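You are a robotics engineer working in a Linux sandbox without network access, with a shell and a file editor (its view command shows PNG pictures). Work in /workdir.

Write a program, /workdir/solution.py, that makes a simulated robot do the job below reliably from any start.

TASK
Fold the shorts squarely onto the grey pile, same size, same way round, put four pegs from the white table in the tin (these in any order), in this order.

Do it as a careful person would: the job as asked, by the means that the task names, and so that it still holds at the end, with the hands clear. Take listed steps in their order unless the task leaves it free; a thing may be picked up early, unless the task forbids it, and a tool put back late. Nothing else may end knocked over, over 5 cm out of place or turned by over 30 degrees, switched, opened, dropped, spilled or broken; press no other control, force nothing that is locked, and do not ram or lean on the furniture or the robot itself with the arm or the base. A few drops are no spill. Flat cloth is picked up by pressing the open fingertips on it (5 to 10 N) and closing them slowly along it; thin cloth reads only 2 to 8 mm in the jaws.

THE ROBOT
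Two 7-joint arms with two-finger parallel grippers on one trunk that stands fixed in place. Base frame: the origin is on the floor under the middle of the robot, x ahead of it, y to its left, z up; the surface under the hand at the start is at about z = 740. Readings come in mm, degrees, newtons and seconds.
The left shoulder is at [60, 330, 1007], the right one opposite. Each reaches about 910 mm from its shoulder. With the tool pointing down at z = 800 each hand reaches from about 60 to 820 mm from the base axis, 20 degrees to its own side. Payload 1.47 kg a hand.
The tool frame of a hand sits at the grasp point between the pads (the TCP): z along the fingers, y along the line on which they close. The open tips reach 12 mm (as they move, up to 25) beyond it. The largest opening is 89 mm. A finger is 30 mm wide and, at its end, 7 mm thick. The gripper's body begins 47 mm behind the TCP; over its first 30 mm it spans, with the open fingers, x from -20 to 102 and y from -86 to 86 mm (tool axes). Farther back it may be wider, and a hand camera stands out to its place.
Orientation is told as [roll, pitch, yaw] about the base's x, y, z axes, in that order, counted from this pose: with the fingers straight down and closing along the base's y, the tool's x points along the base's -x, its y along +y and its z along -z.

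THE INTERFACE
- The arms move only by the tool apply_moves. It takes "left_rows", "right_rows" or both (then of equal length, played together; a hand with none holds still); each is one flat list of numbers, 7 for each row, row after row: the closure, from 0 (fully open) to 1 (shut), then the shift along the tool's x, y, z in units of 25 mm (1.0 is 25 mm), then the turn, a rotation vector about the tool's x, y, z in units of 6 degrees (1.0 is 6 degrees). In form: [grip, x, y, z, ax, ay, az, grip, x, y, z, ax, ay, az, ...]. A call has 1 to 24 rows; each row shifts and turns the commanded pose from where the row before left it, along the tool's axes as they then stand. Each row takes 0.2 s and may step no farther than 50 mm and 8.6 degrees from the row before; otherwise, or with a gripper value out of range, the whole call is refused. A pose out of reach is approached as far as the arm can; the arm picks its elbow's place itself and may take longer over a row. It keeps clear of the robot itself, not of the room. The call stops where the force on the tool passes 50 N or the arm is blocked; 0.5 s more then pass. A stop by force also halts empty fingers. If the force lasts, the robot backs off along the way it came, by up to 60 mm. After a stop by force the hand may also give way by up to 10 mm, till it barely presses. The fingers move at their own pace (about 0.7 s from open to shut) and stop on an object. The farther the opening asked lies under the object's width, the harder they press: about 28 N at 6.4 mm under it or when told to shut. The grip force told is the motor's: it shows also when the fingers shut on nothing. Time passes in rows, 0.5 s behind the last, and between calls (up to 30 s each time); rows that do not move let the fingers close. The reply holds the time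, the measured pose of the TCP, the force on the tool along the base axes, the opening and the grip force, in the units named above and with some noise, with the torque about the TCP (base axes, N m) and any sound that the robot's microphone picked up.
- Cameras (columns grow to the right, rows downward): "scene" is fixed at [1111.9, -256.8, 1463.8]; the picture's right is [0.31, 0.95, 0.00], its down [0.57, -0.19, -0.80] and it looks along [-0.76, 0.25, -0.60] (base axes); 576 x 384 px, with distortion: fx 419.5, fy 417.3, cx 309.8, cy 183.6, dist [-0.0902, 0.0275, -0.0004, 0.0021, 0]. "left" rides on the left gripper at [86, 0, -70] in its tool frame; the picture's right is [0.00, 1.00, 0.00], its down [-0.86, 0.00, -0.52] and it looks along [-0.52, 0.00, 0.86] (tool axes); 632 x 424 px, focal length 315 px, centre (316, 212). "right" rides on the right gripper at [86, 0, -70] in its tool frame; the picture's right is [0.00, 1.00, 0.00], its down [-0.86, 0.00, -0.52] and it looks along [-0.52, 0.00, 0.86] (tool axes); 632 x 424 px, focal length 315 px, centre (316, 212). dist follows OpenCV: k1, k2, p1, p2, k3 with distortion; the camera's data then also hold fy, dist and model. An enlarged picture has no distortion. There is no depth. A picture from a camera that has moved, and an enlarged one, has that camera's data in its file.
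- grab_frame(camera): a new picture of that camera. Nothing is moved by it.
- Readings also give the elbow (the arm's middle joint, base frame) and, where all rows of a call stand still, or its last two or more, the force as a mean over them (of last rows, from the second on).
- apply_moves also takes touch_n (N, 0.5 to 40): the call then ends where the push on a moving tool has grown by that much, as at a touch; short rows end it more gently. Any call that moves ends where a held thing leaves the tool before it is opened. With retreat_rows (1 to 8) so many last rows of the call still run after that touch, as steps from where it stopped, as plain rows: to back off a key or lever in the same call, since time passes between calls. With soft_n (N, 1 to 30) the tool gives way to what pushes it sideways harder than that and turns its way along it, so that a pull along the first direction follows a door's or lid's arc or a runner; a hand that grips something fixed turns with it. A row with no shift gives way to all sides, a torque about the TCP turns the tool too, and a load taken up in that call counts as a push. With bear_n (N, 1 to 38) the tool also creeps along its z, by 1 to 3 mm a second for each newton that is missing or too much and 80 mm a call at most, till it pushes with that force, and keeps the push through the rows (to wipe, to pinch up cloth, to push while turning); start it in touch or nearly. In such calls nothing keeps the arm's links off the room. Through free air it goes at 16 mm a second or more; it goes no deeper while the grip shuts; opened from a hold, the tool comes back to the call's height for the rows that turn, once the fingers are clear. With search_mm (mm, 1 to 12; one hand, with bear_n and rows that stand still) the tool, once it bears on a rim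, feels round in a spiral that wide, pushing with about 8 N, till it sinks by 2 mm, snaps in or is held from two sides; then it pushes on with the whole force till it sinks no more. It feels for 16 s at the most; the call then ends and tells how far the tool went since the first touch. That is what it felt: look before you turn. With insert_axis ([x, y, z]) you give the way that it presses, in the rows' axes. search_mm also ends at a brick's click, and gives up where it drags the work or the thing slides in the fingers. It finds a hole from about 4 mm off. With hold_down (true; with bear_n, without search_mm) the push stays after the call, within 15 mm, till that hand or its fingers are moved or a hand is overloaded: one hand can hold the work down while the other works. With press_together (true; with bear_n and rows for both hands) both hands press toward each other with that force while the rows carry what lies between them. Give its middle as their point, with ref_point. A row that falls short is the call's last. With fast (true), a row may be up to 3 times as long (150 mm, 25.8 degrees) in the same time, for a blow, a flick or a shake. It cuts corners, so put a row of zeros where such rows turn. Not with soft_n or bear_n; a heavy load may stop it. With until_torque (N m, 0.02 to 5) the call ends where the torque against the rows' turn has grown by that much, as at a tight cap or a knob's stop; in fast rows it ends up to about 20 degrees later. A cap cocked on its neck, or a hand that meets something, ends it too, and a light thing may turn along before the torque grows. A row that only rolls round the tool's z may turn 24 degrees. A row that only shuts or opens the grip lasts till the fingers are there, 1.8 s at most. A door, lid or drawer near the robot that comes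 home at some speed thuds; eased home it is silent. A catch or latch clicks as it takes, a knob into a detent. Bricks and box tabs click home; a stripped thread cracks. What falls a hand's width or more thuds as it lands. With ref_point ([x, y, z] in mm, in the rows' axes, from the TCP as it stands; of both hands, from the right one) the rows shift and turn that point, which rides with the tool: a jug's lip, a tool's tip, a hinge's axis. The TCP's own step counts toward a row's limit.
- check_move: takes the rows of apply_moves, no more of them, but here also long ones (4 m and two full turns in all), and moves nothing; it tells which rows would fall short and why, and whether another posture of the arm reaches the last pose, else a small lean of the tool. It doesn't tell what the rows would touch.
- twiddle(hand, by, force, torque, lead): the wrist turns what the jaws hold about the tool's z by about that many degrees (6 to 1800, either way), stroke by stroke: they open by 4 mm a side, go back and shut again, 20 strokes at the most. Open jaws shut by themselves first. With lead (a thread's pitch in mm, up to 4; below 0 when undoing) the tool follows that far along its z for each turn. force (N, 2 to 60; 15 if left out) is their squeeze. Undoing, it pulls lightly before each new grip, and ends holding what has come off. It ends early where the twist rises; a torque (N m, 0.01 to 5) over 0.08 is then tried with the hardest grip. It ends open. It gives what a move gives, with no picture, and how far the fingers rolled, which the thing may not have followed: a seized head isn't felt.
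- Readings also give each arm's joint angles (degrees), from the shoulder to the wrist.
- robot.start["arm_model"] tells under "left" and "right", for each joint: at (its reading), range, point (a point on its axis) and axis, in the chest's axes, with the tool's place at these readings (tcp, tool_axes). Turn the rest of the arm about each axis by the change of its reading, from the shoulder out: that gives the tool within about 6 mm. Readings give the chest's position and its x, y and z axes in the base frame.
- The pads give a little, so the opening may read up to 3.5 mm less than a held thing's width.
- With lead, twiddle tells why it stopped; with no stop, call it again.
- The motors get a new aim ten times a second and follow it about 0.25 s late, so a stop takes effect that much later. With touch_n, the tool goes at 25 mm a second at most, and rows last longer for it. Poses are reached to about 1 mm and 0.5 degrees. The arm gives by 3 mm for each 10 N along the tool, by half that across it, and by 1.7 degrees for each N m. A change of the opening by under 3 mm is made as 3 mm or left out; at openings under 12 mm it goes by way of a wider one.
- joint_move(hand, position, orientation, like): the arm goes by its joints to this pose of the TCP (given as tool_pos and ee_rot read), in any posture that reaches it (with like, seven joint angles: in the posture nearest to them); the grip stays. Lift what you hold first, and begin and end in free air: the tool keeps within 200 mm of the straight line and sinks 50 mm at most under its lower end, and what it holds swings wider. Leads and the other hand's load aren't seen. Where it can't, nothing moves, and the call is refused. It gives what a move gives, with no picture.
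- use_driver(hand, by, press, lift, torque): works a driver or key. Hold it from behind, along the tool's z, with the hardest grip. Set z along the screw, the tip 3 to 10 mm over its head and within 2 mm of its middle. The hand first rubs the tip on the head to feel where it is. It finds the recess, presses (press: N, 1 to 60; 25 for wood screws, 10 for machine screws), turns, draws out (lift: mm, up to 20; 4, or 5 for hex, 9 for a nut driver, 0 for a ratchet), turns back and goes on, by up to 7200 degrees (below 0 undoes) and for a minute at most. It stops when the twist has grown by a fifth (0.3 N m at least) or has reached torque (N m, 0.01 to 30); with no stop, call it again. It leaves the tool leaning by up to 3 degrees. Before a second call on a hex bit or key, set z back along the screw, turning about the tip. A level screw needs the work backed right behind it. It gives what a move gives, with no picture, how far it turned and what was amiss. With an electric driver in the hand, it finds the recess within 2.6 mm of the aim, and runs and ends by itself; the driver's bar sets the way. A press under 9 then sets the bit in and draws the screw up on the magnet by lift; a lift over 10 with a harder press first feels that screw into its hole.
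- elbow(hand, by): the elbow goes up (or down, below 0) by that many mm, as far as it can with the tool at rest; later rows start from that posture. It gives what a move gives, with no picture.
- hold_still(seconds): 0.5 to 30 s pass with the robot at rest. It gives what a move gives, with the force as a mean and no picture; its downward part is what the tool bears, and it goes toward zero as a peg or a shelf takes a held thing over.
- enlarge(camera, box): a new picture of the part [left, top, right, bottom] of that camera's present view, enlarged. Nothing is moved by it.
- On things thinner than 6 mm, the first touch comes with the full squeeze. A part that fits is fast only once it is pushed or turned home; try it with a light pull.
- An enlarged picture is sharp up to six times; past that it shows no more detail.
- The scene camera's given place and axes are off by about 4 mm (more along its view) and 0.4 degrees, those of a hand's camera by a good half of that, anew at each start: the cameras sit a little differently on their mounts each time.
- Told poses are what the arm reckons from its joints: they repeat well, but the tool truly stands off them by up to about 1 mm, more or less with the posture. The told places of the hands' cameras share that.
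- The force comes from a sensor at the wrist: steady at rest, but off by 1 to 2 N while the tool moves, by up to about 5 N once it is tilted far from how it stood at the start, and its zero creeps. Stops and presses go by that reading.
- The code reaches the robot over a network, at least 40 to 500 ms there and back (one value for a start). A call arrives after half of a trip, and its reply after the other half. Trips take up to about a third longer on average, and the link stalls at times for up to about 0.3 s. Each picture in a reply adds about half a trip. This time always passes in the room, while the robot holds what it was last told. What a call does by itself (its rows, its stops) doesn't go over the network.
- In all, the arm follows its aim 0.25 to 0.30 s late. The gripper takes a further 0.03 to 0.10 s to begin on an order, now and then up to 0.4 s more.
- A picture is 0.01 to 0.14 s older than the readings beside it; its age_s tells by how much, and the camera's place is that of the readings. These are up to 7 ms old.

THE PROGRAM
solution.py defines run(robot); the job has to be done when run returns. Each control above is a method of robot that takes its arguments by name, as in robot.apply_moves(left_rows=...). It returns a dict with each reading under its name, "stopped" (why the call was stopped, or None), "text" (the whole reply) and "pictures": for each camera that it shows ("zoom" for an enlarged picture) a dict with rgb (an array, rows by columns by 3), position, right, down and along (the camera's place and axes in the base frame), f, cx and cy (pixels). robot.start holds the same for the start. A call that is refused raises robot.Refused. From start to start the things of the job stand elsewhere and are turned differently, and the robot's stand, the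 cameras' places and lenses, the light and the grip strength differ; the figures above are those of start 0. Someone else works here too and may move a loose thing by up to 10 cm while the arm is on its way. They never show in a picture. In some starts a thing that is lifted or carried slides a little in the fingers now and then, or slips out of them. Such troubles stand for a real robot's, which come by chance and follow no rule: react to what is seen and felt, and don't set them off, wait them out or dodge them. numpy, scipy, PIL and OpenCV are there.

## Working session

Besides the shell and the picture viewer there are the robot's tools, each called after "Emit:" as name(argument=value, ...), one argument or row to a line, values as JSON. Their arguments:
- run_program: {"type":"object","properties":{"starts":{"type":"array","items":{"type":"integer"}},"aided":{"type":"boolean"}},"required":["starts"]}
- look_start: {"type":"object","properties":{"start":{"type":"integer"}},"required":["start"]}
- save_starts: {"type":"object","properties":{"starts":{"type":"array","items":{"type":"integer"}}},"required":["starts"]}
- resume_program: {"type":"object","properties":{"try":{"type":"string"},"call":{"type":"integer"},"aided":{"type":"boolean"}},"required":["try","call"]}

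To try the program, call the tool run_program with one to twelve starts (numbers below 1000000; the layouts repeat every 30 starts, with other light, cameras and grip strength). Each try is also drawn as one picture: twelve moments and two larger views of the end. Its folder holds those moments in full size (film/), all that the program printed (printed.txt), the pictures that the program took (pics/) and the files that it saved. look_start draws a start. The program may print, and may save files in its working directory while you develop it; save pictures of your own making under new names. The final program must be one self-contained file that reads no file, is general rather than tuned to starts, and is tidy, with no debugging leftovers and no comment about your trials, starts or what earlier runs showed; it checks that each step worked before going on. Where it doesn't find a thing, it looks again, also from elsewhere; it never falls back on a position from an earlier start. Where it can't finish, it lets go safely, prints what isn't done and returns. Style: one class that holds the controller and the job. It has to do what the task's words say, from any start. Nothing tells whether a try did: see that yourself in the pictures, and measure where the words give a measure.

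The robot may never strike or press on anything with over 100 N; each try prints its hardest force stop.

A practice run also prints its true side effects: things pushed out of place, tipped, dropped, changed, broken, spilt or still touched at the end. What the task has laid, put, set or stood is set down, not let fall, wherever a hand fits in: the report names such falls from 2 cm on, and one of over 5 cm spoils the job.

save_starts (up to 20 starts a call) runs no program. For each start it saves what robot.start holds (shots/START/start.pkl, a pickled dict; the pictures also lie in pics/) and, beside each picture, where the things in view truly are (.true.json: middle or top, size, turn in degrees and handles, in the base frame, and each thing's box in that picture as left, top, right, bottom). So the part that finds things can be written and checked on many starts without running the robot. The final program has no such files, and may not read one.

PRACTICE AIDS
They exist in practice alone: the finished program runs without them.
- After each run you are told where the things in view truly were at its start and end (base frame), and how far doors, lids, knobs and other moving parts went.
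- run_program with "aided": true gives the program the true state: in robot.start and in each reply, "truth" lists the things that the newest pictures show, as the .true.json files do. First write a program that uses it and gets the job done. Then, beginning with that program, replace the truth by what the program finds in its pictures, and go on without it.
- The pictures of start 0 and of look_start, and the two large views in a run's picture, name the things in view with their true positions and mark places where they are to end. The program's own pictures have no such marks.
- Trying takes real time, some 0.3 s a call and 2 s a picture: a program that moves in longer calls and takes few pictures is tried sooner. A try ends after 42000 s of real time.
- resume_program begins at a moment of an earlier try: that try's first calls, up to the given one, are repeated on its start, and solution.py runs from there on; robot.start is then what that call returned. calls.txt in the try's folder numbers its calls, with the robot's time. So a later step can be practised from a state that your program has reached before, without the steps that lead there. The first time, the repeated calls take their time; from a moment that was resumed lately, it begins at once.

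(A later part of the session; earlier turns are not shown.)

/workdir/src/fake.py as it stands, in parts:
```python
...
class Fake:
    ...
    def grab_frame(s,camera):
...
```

View /workdir/tmp/a.png

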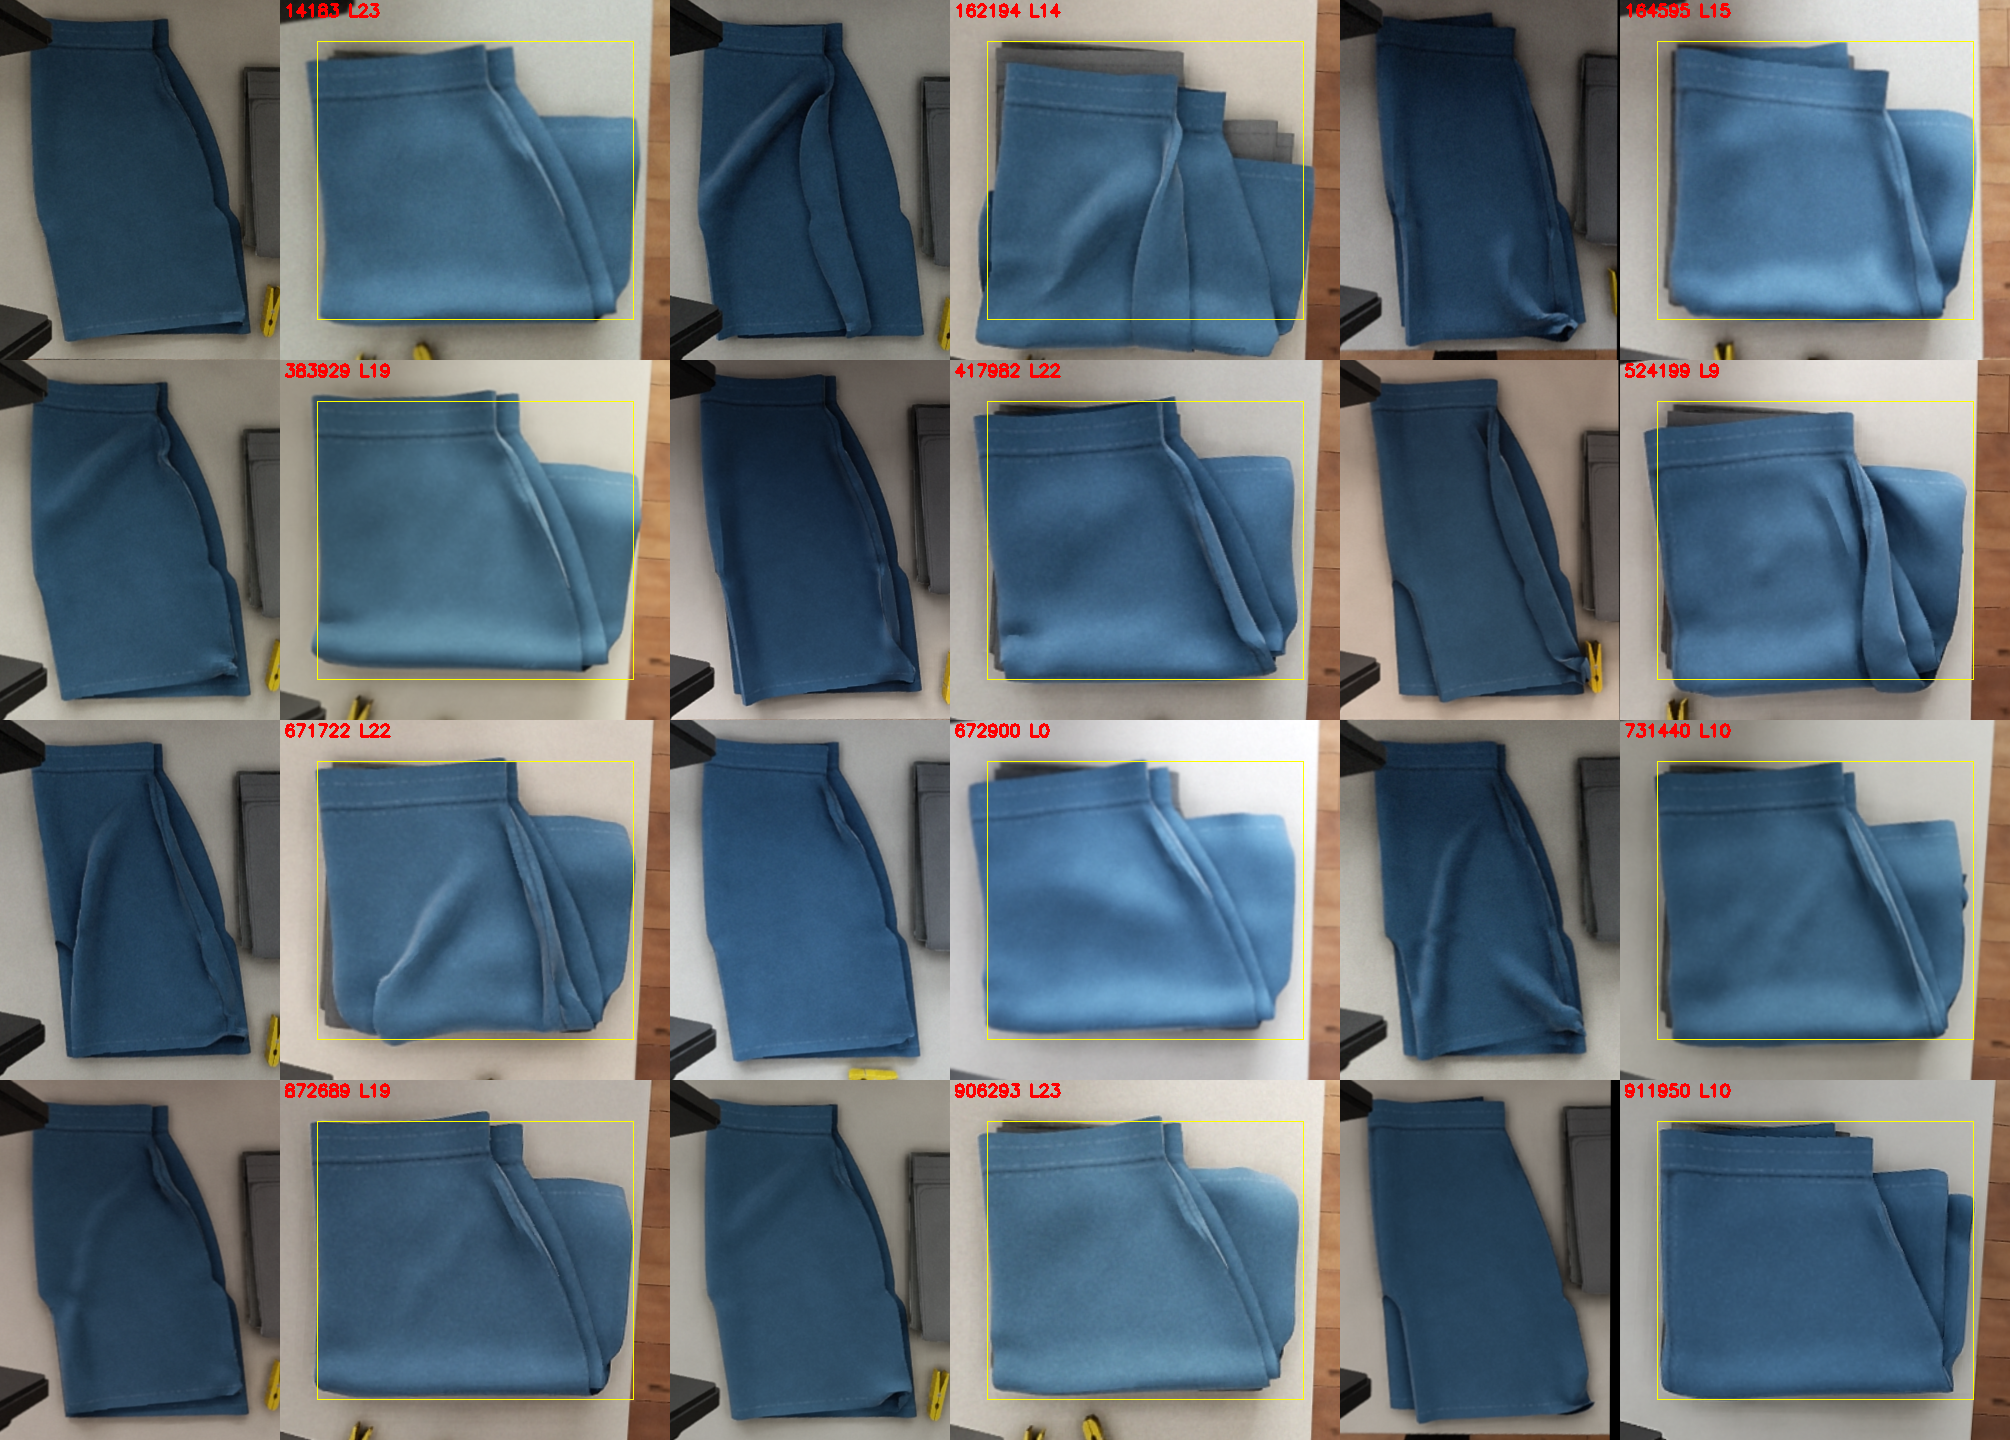

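View /workdir/runs/065_start162194/film.png

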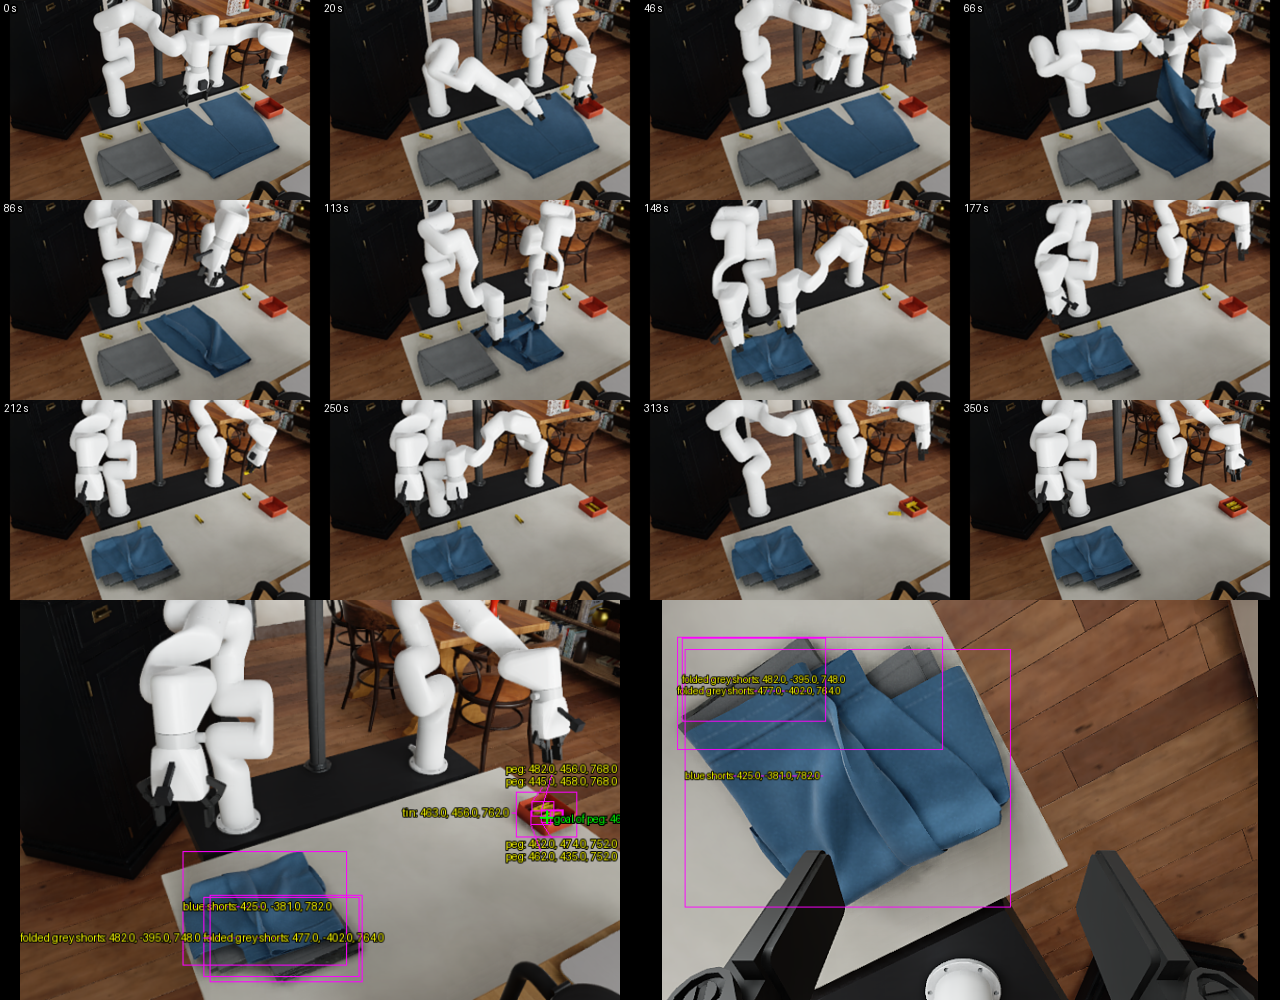

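```bash
cd /workdir && cut -c1-260 runs/065_start162194/calls.txt | head -70; ls runs/065_start162194 runs/065_start162194/film; ls tmp
```

```text
1 6.5 s joint_move
2 10.1 s joint_move
3 10.4 s grab_frame
4 10.9 s grab_frame
5 14.8 s joint_move
6 15.1 s grab_frame
7 18.4 s joint_move
8 20.1 s apply_moves
9 22.4 s apply_moves
10 23.9 s apply_moves
11 25.5 s apply_moves
12 26.5 s apply_moves
13 28.6 s apply_moves
14 31.9 s apply_moves
15 34.1 s apply_moves
16 35.9 s apply_moves
17 37.5 s apply_moves
18 38.9 s apply_moves
19 42.4 s joint_move
20 45.8 s joint_move
21 46.1 s grab_frame
22 46.6 s grab_frame
23 50.0 s joint_move
24 52.8 s joint_move
25 54.0 s apply_moves
26 55.2 s apply_moves
27 56.5 s apply_moves
28 58.1 s apply_moves
29 60.8 s apply_moves
30 62.2 s apply_moves
31 65.6 s apply_moves
32 70.3 s apply_moves
33 73.6 s apply_moves
34 76.8 s apply_moves
35 80.7 s joint_move
36 83.7 s joint_move
37 85.3 s apply_moves
38 85.6 s grab_frame
39 86.1 s grab_frame
40 89.4 s apply_moves
41 90.7 s apply_moves
42 92.3 s apply_moves
43 96.7 s apply_moves
44 99.9 s apply_moves
45 101.0 s apply_moves
46 102.0 s apply_moves
47 103.7 s apply_moves
48 113.3 s apply_moves
49 116.0 s apply_moves
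50 117.0 s apply_moves
51 118.2 s apply_moves
52 119.8 s apply_moves
53 129.7 s apply_moves
54 132.9 s apply_moves
55 136.1 s apply_moves
56 136.4 s grab_frame
57 139.6 s apply_moves
58 143.4 s apply_moves
59 146.7 s apply_moves
60 148.3 s apply_moves
61 149.9 s apply_moves
62 151.6 s apply_moves
63 153.2 s apply_moves
64 155.0 s apply_moves
65 156.8 s apply_moves
66 160.4 s apply_moves
67 160.7 s grab_frame
68 164.6 s joint_move
69 165.6 s apply_moves
70 165.9 s grab_frame
runs/065_start162194:
calls.txt
film
film.png
pics
printed.txt
solution.py

runs/065_start162194/film:
00_0s.png
01_20s.png
02_46s.png
03_66s.png
04_86s.png
05_113s.png
06_148s.png
07_177s.png
08_212s.png
09_250s.png
10_313s.png
11_350s.png
a.png
a1.png
a2.png
b.png
b.py
c.py
cl.pkl
cr.pkl
e1.pkl
e3.pkl
ends.py
f0.pkl
f1.pkl
f1.py
f1.txt
f2.pkl
f2.py
f2.txt
f3.pkl
f3.py
f4.pkl
f4.py
fake0.txt
fake1.txt
fake10.txt
fake11.txt
fake12.txt
fake122.txt
fake123.txt
fake13.txt
fake14.txt
fake15.txt
fake153.txt
fake16.txt
fake17.txt
fake18.txt
fake19.txt
fake2.txt
fake20.txt
fake21.txt
fake22.txt
fake23.txt
fake24.txt
fake25.txt
fake26.txt
fake27.txt
fake28.txt
fake29.txt
fake3.txt
fake32.txt
fake33.txt
fake4.txt
fake5.txt
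fake6.txt
fake63.txt
fake7.txt
fake8.txt
fake9.txt
fake92.txt
fake93.txt
fk4963
g.py
gl.pkl
gr.pkl
guess.py
h0.pkl
h1.pkl
h2.pkl
h3.pkl
idx
last.py
lay.py
lay.txt
log.txt
m.py
m_right0.png
m_scene0.png
mine.py
mk5.py
mk6.py
mont.py
o.py
p1.py
p2.py
p3.py
q.py
q2.py
q3.py
q4.py
q5.py
rel.py
res.py
sl.py
summ.py
t1.pkl
t2.pkl
t3.pkl
u.py
u2.py
v.sh
v1.py
v2.py
v3.py
w.py
y.py
```

```bash
cd /workdir && cut -c1-260 runs/065_start524199/calls.txt | head -60; for f in res f1 f3 f4 w; do echo "== $f"; cat tmp/$f.py; done
```

```text
1 6.2 s joint_move
2 12.4 s joint_move
3 13.0 s grab_frame
4 13.5 s grab_frame
5 17.4 s joint_move
6 17.7 s grab_frame
7 20.9 s joint_move
8 22.7 s apply_moves
9 24.8 s apply_moves
10 26.3 s apply_moves
11 28.0 s apply_moves
12 29.0 s apply_moves
13 30.1 s apply_moves
14 32.2 s apply_moves
15 35.5 s apply_moves
16 37.8 s apply_moves
17 39.7 s apply_moves
18 40.9 s apply_moves
19 43.1 s apply_moves
20 46.5 s joint_move
21 49.8 s joint_move
22 50.2 s grab_frame
23 50.7 s grab_frame
24 54.3 s joint_move
25 58.5 s joint_move
26 59.8 s apply_moves
27 61.2 s apply_moves
28 62.6 s apply_moves
29 64.3 s apply_moves
30 67.5 s apply_moves
31 69.0 s apply_moves
32 73.1 s apply_moves
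33 78.8 s apply_moves
34 79.9 s apply_moves
35 83.8 s apply_moves
36 89.0 s joint_move
37 91.8 s joint_move
38 93.4 s apply_moves
39 93.8 s grab_frame
40 94.3 s grab_frame
41 97.6 s apply_moves
42 98.9 s apply_moves
43 100.5 s apply_moves
44 106.0 s apply_moves
45 109.0 s apply_moves
46 110.2 s apply_moves
47 111.3 s apply_moves
48 113.0 s apply_moves
49 117.8 s apply_moves
50 121.0 s apply_moves
51 124.3 s apply_moves
52 124.6 s grab_frame
53 127.8 s apply_moves
54 131.8 s apply_moves
55 135.0 s apply_moves
56 136.7 s apply_moves
57 138.3 s apply_moves
58 140.0 s apply_moves
59 141.5 s apply_moves
60 143.2 s apply_moves
== res
# resume build: second fold from the end of the first one. usage: res.py RUNDIR "dict(...)" [source]
import sys,glob,json,cv2,numpy as np
sys.path.insert(0,'/workdir/src')
from sol import *
V=sys.argv[2]; srcf=sys.argv[3] if len(sys.argv)>3 else '/workdir/src/sol.py'
class R: start={'left_finger_gap':89,'right_finger_gap':89}
j=Job(R)
def load(f):
    p=json.load(open(f[:-3]+'json')); p['rgb']=cv2.imread(f)[...,::-1].copy(); return p
fs=sorted(glob.glob(sys.argv[1]+'/pics/*.png'))[3:]; cams=''.join(f.split('_')[-1][0] for f in fs); k=cams.index('lrrr')
S=j.find_flat_shorts([j.sort_pixels(load(fs[k-2]),'left'),j.sort_pixels(load(fs[k-1]),'right')])
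dev='''
class Dev(Job):
    def rep(self,tag,cams=('scene',)):
        for c in cams: l=self.robot.grab_frame(camera=c)
        S=[t for t in l['truth'] if t['name']=='blue shorts']
        if S: print(tag,'top',S[0]['top_z'],np.array(S[0]['own_corners']).astype(int).tolist(),S[0]['neck'],[self.gap(h) for h in HANDS])
    def go(self,*keys,**k):
        if V.get('split') and len(keys)==15:
            self.rep('over',V.get('cams',('scene',)))
            for i in range(0,15,3):
                r=Job.go(self,*keys[i:i+3],**k); self.rep('lay',V.get('cams',('scene',)))
            return r
        return Job.go(self,*keys,**k)
    def follow_pile(self):
        if V.get('split'): self.rep('carried')
        Job.follow_pile(self)
    def run(self):
        self.opening={h:24.0 for h in HANDS}
        self.shorts={'centre':np.array(%r),'yaw':%r}
        middle=place_in(self.shorts,240,V.get('draw',0)-150,0); half=self.measure_for_pile(middle)
        self.fold_onto_pile(self.measure_for_pile(middle) if self.nudge_pile(half) else half)
        print(self.misfit().round()); self.rep('end')
V=%s
'''%(S['centre'].tolist(),S['yaw'],V)
open('/workdir/solution.py','w').write(open(srcf).read()+dev+'\nVAR={}\n'+open('/workdir/src/wrap.py').read())
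s=''.join(l.split()[3][0] for l in open(sys.argv[1]+'/calls.txt')); print('resume at',s.index('ajjagg')+1)
== f1
# resume build: first fold from the end of the last survey. usage: f1.py RUNDIR "dict(...)" [source]
import sys,glob,json,cv2,numpy as np
sys.path.insert(0,'/workdir/src')
from sol import *
srcf=sys.argv[2] if len(sys.argv)>2 else '/workdir/src/sol.py'
V=sys.argv[1]
class R: start={'left_finger_gap':89,'right_finger_gap':89}
j=Job(R)
def load(f):
    p=json.load(open(f[:-3]+'json')); p['rgb']=cv2.imread(f)[...,::-1].copy(); return p
dev='''
class Dev(Job):
    def rep(self,tag,cams=('scene',)):
        S=None
        for c in cams:
            l=self.robot.grab_frame(camera=c); S=[t for t in l['truth'] if t['name']=='blue shorts'] or S
        if S: print(tag,'top',S[0]['top_z'],to_frame(S[0]['own_corners'],self.shorts['centre'],self.shorts['yaw']).round().astype(int).tolist(),to_frame(S[0]['neck'],self.shorts['centre'],self.shorts['yaw']).round().tolist(),[self.gap(h) for h in HANDS])
    def go(self,*keys,**k):
        if V.get('split') and len(keys)==27:
            self.rep('pinched'); a=0
            for b in V['split']+[27]:
                r=Job.go(self,*keys[a:b],**k); self.rep('phase %.2f'%(b/13),('left','right','scene')); a=b
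            return r
        return Job.go(self,*keys,**k)
    def run(self):
        self.opening={h:0.0 if self.gap(h)<1 else round(self.gap(h)) for h in HANDS}
        self.shorts=self.find_flat_shorts([self.look(h) for h in HANDS])
        half=self.measure_for_pile(self.fold_lengthwise()); self.rep('half'); print('size',half['size'].round())
        if V.get('full'):
            self.fold_onto_pile(half); print(self.misfit().round())
V=%s
'''.replace('%.2f','%%.2f').replace("'%(b","'%%(b")%V
open('/workdir/solution.py','w').write(open(srcf).read()+dev+'\nVAR={}\n'+open('/workdir/src/wrap.py').read())
== f3
# resume build: first fold from the end of the pinch. usage: f3.py RUNDIR left.png right.png "dict(...)" [source]
import sys,glob,json,cv2,numpy as np
sys.path.insert(0,'/workdir/src')
from sol import *
class R: start={'left_finger_gap':24,'right_finger_gap':14}
j=Job(R)
def load(f):
    p=json.load(open(f[:-3]+'json')); p['rgb']=cv2.imread(f)[...,::-1].copy(); return p
S=j.find_flat_shorts([j.sort_pixels(load(sys.argv[1]+'/pics/'+f),h) for f,h in zip(sys.argv[2:4],HANDS)])
dev='''
class Dev(Job):
    def take_edge(self): return V['grips']
    def go(self,*keys,**k):
        if V.get('split') and len(keys)==13:
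            for a,b in zip([0]+V['split'],V['split']+[13]):
                r=Job.go(self,*keys[a:b],**k); print(b,round(np.linalg.norm(self.tip('left')-self.tip('right')),1),[(self.force(h).tolist(),self.gap(h)) for h in HANDS])
                if not r: break
            return r
        return Job.go(self,*keys,**k)
    def run(self):
        self.opening={h:0.0 for h in HANDS}
        self.shorts={'centre':np.array(%r),'yaw':%r}
        print(round(np.linalg.norm(self.tip('left')-self.tip('right')),1))
        print(self.fold_lengthwise()); self.robot.grab_frame(camera='scene')
V=%s
'''%(S['centre'].tolist(),S['yaw'],sys.argv[4])
open('/workdir/solution.py','w').write(open(sys.argv[5] if len(sys.argv)>5 else 'src/sol.py').read()+dev+'\nVAR={}\n'+open('/workdir/src/wrap.py').read())
== f4
# resume build: from the end of the first pinch, through take_edge's check. usage: f4.py RUNDIR left.png right.png "dict(...)" [source]
import sys,glob,json,cv2,numpy as np
sys.path.insert(0,'/workdir/src')
from sol import *
class R: start={'left_finger_gap':24,'right_finger_gap':14}
j=Job(R)
def load(f):
    p=json.load(open(f[:-3]+'json')); p['rgb']=cv2.imread(f)[...,::-1].copy(); return p
S=j.find_flat_shorts([j.sort_pixels(load(sys.argv[1]+'/pics/'+f),h) for f,h in zip(sys.argv[2:4],HANDS)])
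dev='''
class Dev(Job):
    skip=True
    def corner_grip(self,o):
        return (45,40,at_height(self.shorts['hem'][0],743)+[10.6,-10.6,0])
    def travel(self,*a,**k): return True if self.skip else Job.travel(self,*a,**k)
    def go(self,*a,**k): return True if self.skip else Job.go(self,*a,**k)
    def pinch(self,*a):
        if self.skip: self.skip=False; return
        self.robot.grab_frame(camera='right'); Job.pinch(self,*a); self.robot.grab_frame(camera='right')
    def run(self):
        self.opening={h:0.0 for h in HANDS}
        self.shorts={'centre':np.array(%r),'yaw':%r,'hem':np.array(%r),'length':%r,'outline':np.array(%r)}
        m=self.fold_lengthwise()
        if m is None: return print('lost')
        half=self.measure_for_pile(m); print(half['size'])
        self.fold_onto_pile(half); print(self.misfit().round())
V=%s
'''%(S['centre'].tolist(),S['yaw'],np.array(S['hem']).tolist(),float(S['length']),S['outline'].tolist(),sys.argv[4])
open('/workdir/solution.py','w').write(open(sys.argv[5] if len(sys.argv)>5 else 'src/sol.py').read()+dev+'\nVAR={}\n'+open('/workdir/src/wrap.py').read())
== w
# measures aided resumes that end with misfit(): first fold and final fold against the true pile
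import sys,glob,json,pickle,cv2,numpy as np
sys.path.insert(0,'/workdir/src')
from sol import *
class R: start={'left_finger_gap':89,'right_finger_gap':89}
j=Job(R); rows=[]; half=np.array([139,158.5])
def crop(p,v,c,yaw,z,w,h):
    im=j.warp(v,p['rgb'],z); Rm=turn('z',yaw)[:2,:2]
    A=Rm@np.array([[0,-1],[-1,0.]]); b=c-MAP_ORIGIN-A@[w/2,h/2]
    return cv2.warpAffine(im,np.c_[A,b],(w,h),flags=cv2.INTER_LINEAR|cv2.WARP_INVERSE_MAP)[...,::-1].copy()
for d in sorted(sum((glob.glob(f'runs/{a}_*') for a in sys.argv[1:]),[])):
    p,T,_=pickle.load(open(sorted(glob.glob(d+'/misfit_right*.pkl'))[-1],'rb'))
    G=[t for t in T if t['name']=='folded grey shorts']; S=[t for t in T if t['name']=='blue shorts'][0]
    if not G: G=[t for f in glob.glob(d+'/*.pkl') for t in pickle.load(open(f,'rb'))[1] or [] if t['name']=='folded grey shorts']
    G=max(G,key=lambda t:t['centre'][2]); c,yaw=np.array(G['centre'][:2]),G['yaw']+90
    v=j.sort_pixels(p,'right'); o=to_frame(j.cloth_outline([v],PILE_TOP+10),c,yaw)
    print(d[5:],'n,r,f,l',(np.concatenate([-o.min(0),o.max(0)])-np.tile(half,2)).round(),'size',(np.ptp(o,axis=0)-2*half).round(),'top',S['top_z'],to_frame(S['own_corners'],c,yaw).round().astype(int).tolist(),to_frame(S['neck'],c,yaw).round())
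    t=crop(p,v,c,yaw,PILE_TOP+10,390,360); cv2.rectangle(t,(195-158,180-139),(195+158,180+139),(0,255,255),1); cv2.putText(t,d[5:],(4,16),0,0.55,(0,0,255),2)
    p=pickle.load(open(sorted(glob.glob(d+'/measure_for_pile_left*.pkl'))[-1],'rb'))[0]; v=j.sort_pixels(p,'left'); o=j.cloth_outline([v],TABLE+10)
    rows.append(np.hstack([cv2.resize(crop(p,v,(o.min(0)+o.max(0))/2,0,TABLE+12,420,540),(280,360)),t]))
while len(rows)%2: rows.append(rows[0]*0)
cv2.imwrite('tmp/a.png',np.vstack([np.hstack(rows[i:i+2]) for i in range(0,len(rows),2)]))
```

```bash
cd /workdir && cat src/wrap.py; cat > src/peek.py <<'EOF'
def run(robot):
    print(robot.start['text'][:1800])
    for c in ('scene','left','right'): robot.grab_frame(camera=c)
EOF
cp src/peek.py solution.py
```

```text
# ======== development wrapper
import pickle, time, traceback
class Proxy:
    def __init__(s, r):
        s.r=r; s.start=r.start; s.Refused=r.Refused; s.f=open('log.txt','w'); s.n=0; s.tag=''
    def log(s,*a): print(*a,file=s.f,flush=True)
    def __getattr__(s,name):
        fn=getattr(s.r,name)
        def call(**kw):
            s.n+=1
            who='>'.join(f.name for f in traceback.extract_stack()[:-1] if 'solution' in f.filename and f.name not in ('run','go','look','swing','travel','<listcomp>','<dictcomp>','inner'))[-40:]
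            try: l=fn(**kw)
            except s.Refused as e: s.log(f'[{s.n}] {who} REFUSED',e); raise
            if name=='grab_frame':
                pickle.dump((l['pictures'][kw['camera']],l.get('truth'),s.last.get(kw['camera']+'_finger_gap') if hasattr(s,'last') and isinstance(s.last,dict) else 89),open(f"{who.split('>')[-1]}_{kw['camera']}_{s.n}.pkl",'wb'))
                s.log(f'[{s.n}] {who} pic',kw['camera'])
                for S in l.get('truth') or []:
                    if S['name']=='blue shorts': s.log('      T shorts',np.array(S['own_corners']).astype(int).tolist(),S['neck'],S['top_z'])
                    elif S['name'] in('tin','peg','folded grey shorts'): s.log('      T',S['name'][:6],S['centre'],S['yaw'],S['tilt'])
                return l
            if 'left_tool_pos' not in l: s.log(f'[{s.n}] {who} {name}',l['text'][:300]); return l
            s.last=l
            hs=[h for h in HANDS if h+'_rows' in kw or kw.get('hand')==h]
            def tip(h):
                R=Rotation.from_euler('xyz',l[h+'_ee_rot'],degrees=True).as_matrix()@TOOL_DOWN
                return np.round(np.array(l[h+'_tool_pos'])+tip_offset(R)).astype(int).tolist()
            s.log(f"[{s.n}] {who} {'JM ' if name=='joint_move' else ''}t={l['time']:.1f}",(l['stopped'] or '')[:90],*[f"| {h[0]} {tip(h)} f={np.round(l[h+'_ft_force']).astype(int).tolist()} gap={l[h+'_finger_gap']} q={np.round(l[h+'_joint angles']).astype(int).tolist()}".replace(', ',',') for h in hs],*[f'!! {k[:11]}: {str(v)[:120]}' for k,v in l.items() if 'reach' in k or 'sound' in k or 'heard' in k])
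            return l
        return call
    last=None
def brief(v):
    if isinstance(v,dict): return {k:brief(x) for k,x in v.items() if k not in('outline',)}
    if isinstance(v,(list,tuple)): return [brief(x) for x in v]
    if isinstance(v,np.ndarray): return np.round(v,1).tolist()
    return round(float(v),1) if isinstance(v,(float,np.floating)) else v
def traced(cls,names):
    for n in names:
        if not hasattr(cls,n): continue
        def mk(n,f):
            def inner(self,*a,**k):
                r=f(self,*a,**k); self.robot.log('   =',n,brief(r)); return r
            return inner
        setattr(cls,n,mk(n,getattr(cls,n)))
def run(robot):
    p=Proxy(robot); st,v=VAR.get(tuple(robot.start['left_tool_pos'][:2]),(None,{})); p.log('start',st,v)
    cls=type('D',(Dev if 'Dev' in globals() else Job,),{'V':v})
    traced(cls,['find_flat_shorts','find_tin','find_pile','corner_grip','side_grip','touches_tin','measure_for_pile','loose_pegs','misfit','pick_peg','set_down','take_crease'])
    cls(p).run()
```

Emit:
resume_program(
  try="065_start162194",
  call=31,
  aided=true,
)

```text
start 162194: the program ran to its end; ended at 67 s after 3 calls; force stops 0; side effects: shorts is still touched; picture: runs/066_start162194/film.png
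truly, at the start (base frame, mm): blue shorts middle [463.0, 70.0, 742.0], its own corners (two of the hem, then the upper outer ends) [[225.0, 388.0, 745.0], [225.0, -248.0, 745.0], [705.0, -128.0, 746.0], [704.0, 265.0, 750.0]], the middle of its top edge [705.0, 70.0, 742.0], 100% lying open; peg middle [247.0, -280.0, 748.0], turned -13.0 degrees; peg tin top [460.0, 427.0, 744.0], turned -90.0 degrees; peg middle [211.0, 457.0, 748.0], turned 98.0 degrees; peg middle [239.0, -461.0, 748.0], turned 45.0 degrees; peg middle [293.0, 405.0, 748.0], turned -178.0 degrees; tin middle [460.0, 427.0, 763.0], turned -90.0 degrees; folded grey shorts middle [477.0, -402.0, 764.0], turned -88.0 degrees; folded grey shorts middle [482.0, -395.0, 748.0], turned -91.0 degrees
truly, at the end (base frame, mm): blue shorts middle [462.0, 12.0, 812.0], its own corners (two of the hem, then the upper outer ends) [[260.0, 111.0, 1060.0], [229.0, -244.0, 744.0], [703.0, -120.0, 745.0], [689.0, 82.0, 935.0]], the middle of its top edge [702.0, 79.0, 744.0], 60% lying open; peg middle [247.0, -280.0, 748.0], turned -13.0 degrees; peg tin top [463.0, 456.0, 744.0], turned -90.0 degrees; peg middle [211.0, 457.0, 748.0], turned 98.0 degrees; peg middle [239.0, -461.0, 748.0], turned 45.0 degrees; peg middle [293.0, 409.0, 748.0], turned 175.0 degrees; kitchen scale tare button middle [955.0, 166.0, 919.0], slid to -0.0 (shut 0.0, open 2.0); kitchen scale middle [1010.0, 80.0, 909.0], turned -180.0 degrees
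truly, parts that move: kitchen scale tare button slides from 0 (shut) to 2 (open) mm: -0 at the start, -0 to -0 on the way, -0 at the end
time: 65.6
left_tool_pos: [611.9, 75.8, 967.5]
left_ee_rot: [-0.2, 0.0, 161.9]
left_ft_force: [0.3, 0.2, -0.2]
left_wrist_torque: [-0.02, 0.09, -0.02]
left_finger_gap: 2.4
left_grip_force: 27.9
left_joint angles: [-4.1, 33.2, 40.6, 79.1, -21.7, 75.6, 19.2]
left_elbow: [256.1, 309.8, 1230.1]
right_tool_pos: [262.4, 85.9, 1088.2]
right_ee_rot: [-24.2, 34.2, -133.2]
right_ft_force: [0.8, 0.6, -1.2]
right_wrist_torque: [-0.03, 0.04, 0.03]
right_finger_gap: 8.7
right_grip_force: 21.9
right_joint angles: [-55.9, 52.0, 126.9, 137.5, -45.1, 41.5, 39.6]
right_elbow: [212.9, -482.2, 1211.9]
left joints allow a turn about the tool's z of: [210.0, -170.0]
right joints allow a turn about the tool's z of: [180.0, -230.0]
chest position: [0.1, -0.0, 1007.0]
chest axes: [[1.0, -0.0001, -0.0001], [0.0001, 1.0, -0.0001], [0.0001, 0.0001, 1.0]]
```

Emit:
resume_program(
  try="065_start162194",
  call=32,
  aided=true,
)

```text
start 162194: the program ran to its end; ended at 72 s after 3 calls; force stops 0; side effects: shorts is still touched; picture: runs/067_start162194/film.png
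truly, at the start (base frame, mm): blue shorts middle [463.0, 70.0, 742.0], its own corners (two of the hem, then the upper outer ends) [[225.0, 388.0, 745.0], [225.0, -248.0, 745.0], [705.0, -128.0, 746.0], [704.0, 265.0, 750.0]], the middle of its top edge [705.0, 70.0, 742.0], 100% lying open; peg middle [247.0, -280.0, 748.0], turned -13.0 degrees; peg tin top [460.0, 427.0, 744.0], turned -90.0 degrees; peg middle [211.0, 457.0, 748.0], turned 98.0 degrees; peg middle [239.0, -461.0, 748.0], turned 45.0 degrees; peg middle [293.0, 405.0, 748.0], turned -178.0 degrees; tin middle [460.0, 427.0, 763.0], turned -90.0 degrees; folded grey shorts middle [477.0, -402.0, 764.0], turned -88.0 degrees; folded grey shorts middle [482.0, -395.0, 748.0], turned -91.0 degrees
truly, at the end (base frame, mm): blue shorts middle [464.0, -38.0, 749.0], its own corners (two of the hem, then the upper outer ends) [[238.0, -129.0, 755.0], [229.0, -244.0, 744.0], [703.0, -120.0, 745.0], [692.0, -51.0, 801.0]], the middle of its top edge [702.0, 79.0, 742.0], 57% lying open; peg middle [247.0, -280.0, 748.0], turned -13.0 degrees; peg tin top [463.0, 456.0, 744.0], turned -90.0 degrees; peg middle [239.0, -461.0, 748.0], turned 45.0 degrees; peg middle [293.0, 409.0, 748.0], turned 175.0 degrees; folded grey shorts middle [477.0, -402.0, 764.0], turned -88.0 degrees; folded grey shorts middle [482.0, -395.0, 748.0], turned -91.0 degrees; kitchen scale tare button middle [955.0, 166.0, 919.0], slid to -0.0 (shut 0.0, open 2.0); kitchen scale middle [1010.0, 80.0, 909.0], turned -180.0 degrees
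truly, parts that move: kitchen scale tare button slides from 0 (shut) to 2 (open) mm: -0 at the start, -0 to -0 on the way, -0 at the end
time: 70.3
left_tool_pos: [611.4, -56.8, 833.1]
left_ee_rot: [0.2, 0.3, 168.3]
left_ft_force: [0.0, 0.3, 0.1]
left_wrist_torque: [-0.02, 0.03, -0.03]
left_finger_gap: 2.4
left_grip_force: 27.9
left_joint angles: [14.8, 53.9, 34.5, 66.3, -29.6, 67.8, 37.2]
left_elbow: [306.1, 233.8, 1145.1]
right_tool_pos: [265.1, -139.4, 867.6]
right_ee_rot: [-2.4, 19.9, 120.3]
right_ft_force: [0.1, 0.4, 0.4]
right_wrist_torque: [-0.03, 0.04, -0.01]
right_finger_gap: 0.0
right_grip_force: 22.8
right_joint angles: [-96.9, 27.0, 153.0, 157.2, -35.5, 60.8, 140.2]
right_elbow: [72.9, -424.2, 1288.9]
left joints allow a turn about the tool's z of: [220.0, -150.0]
right joints allow a turn about the tool's z of: [40.0, -340.0]
chest position: [0.1, 0.1, 1007.0]
chest axes: [[1.0, 0.0, 0.0], [0.0, 1.0, -0.0002], [0.0, 0.0002, 1.0]]
stopped in row 20 (right hand): the held thing left the tool; the commanded pose is now the measured one
```

```bash
cd /workdir; ls runs/066_start162194/pics runs/067_start162194/pics; python - <<'EOF'
import cv2,glob,numpy as np
rows=[]
for r in ('066','067'):
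    fs=sorted(glob.glob(f'runs/{r}_start162194/pics/*.png'))[-3:]
    rows.append(np.hstack([cv2.resize(cv2.imread(f),(632,424)) for f in fs]))
cv2.imwrite('tmp/a.png',np.vstack(rows))
EOF
```

```text
runs/066_start162194/pics:
043_scene.json
043_scene.png
044_left.json
044_left.png
045_right.json
045_right.png

runs/067_start162194/pics:
045_scene.json
045_scene.png
046_left.json
046_left.png
047_right.json
047_right.png
```

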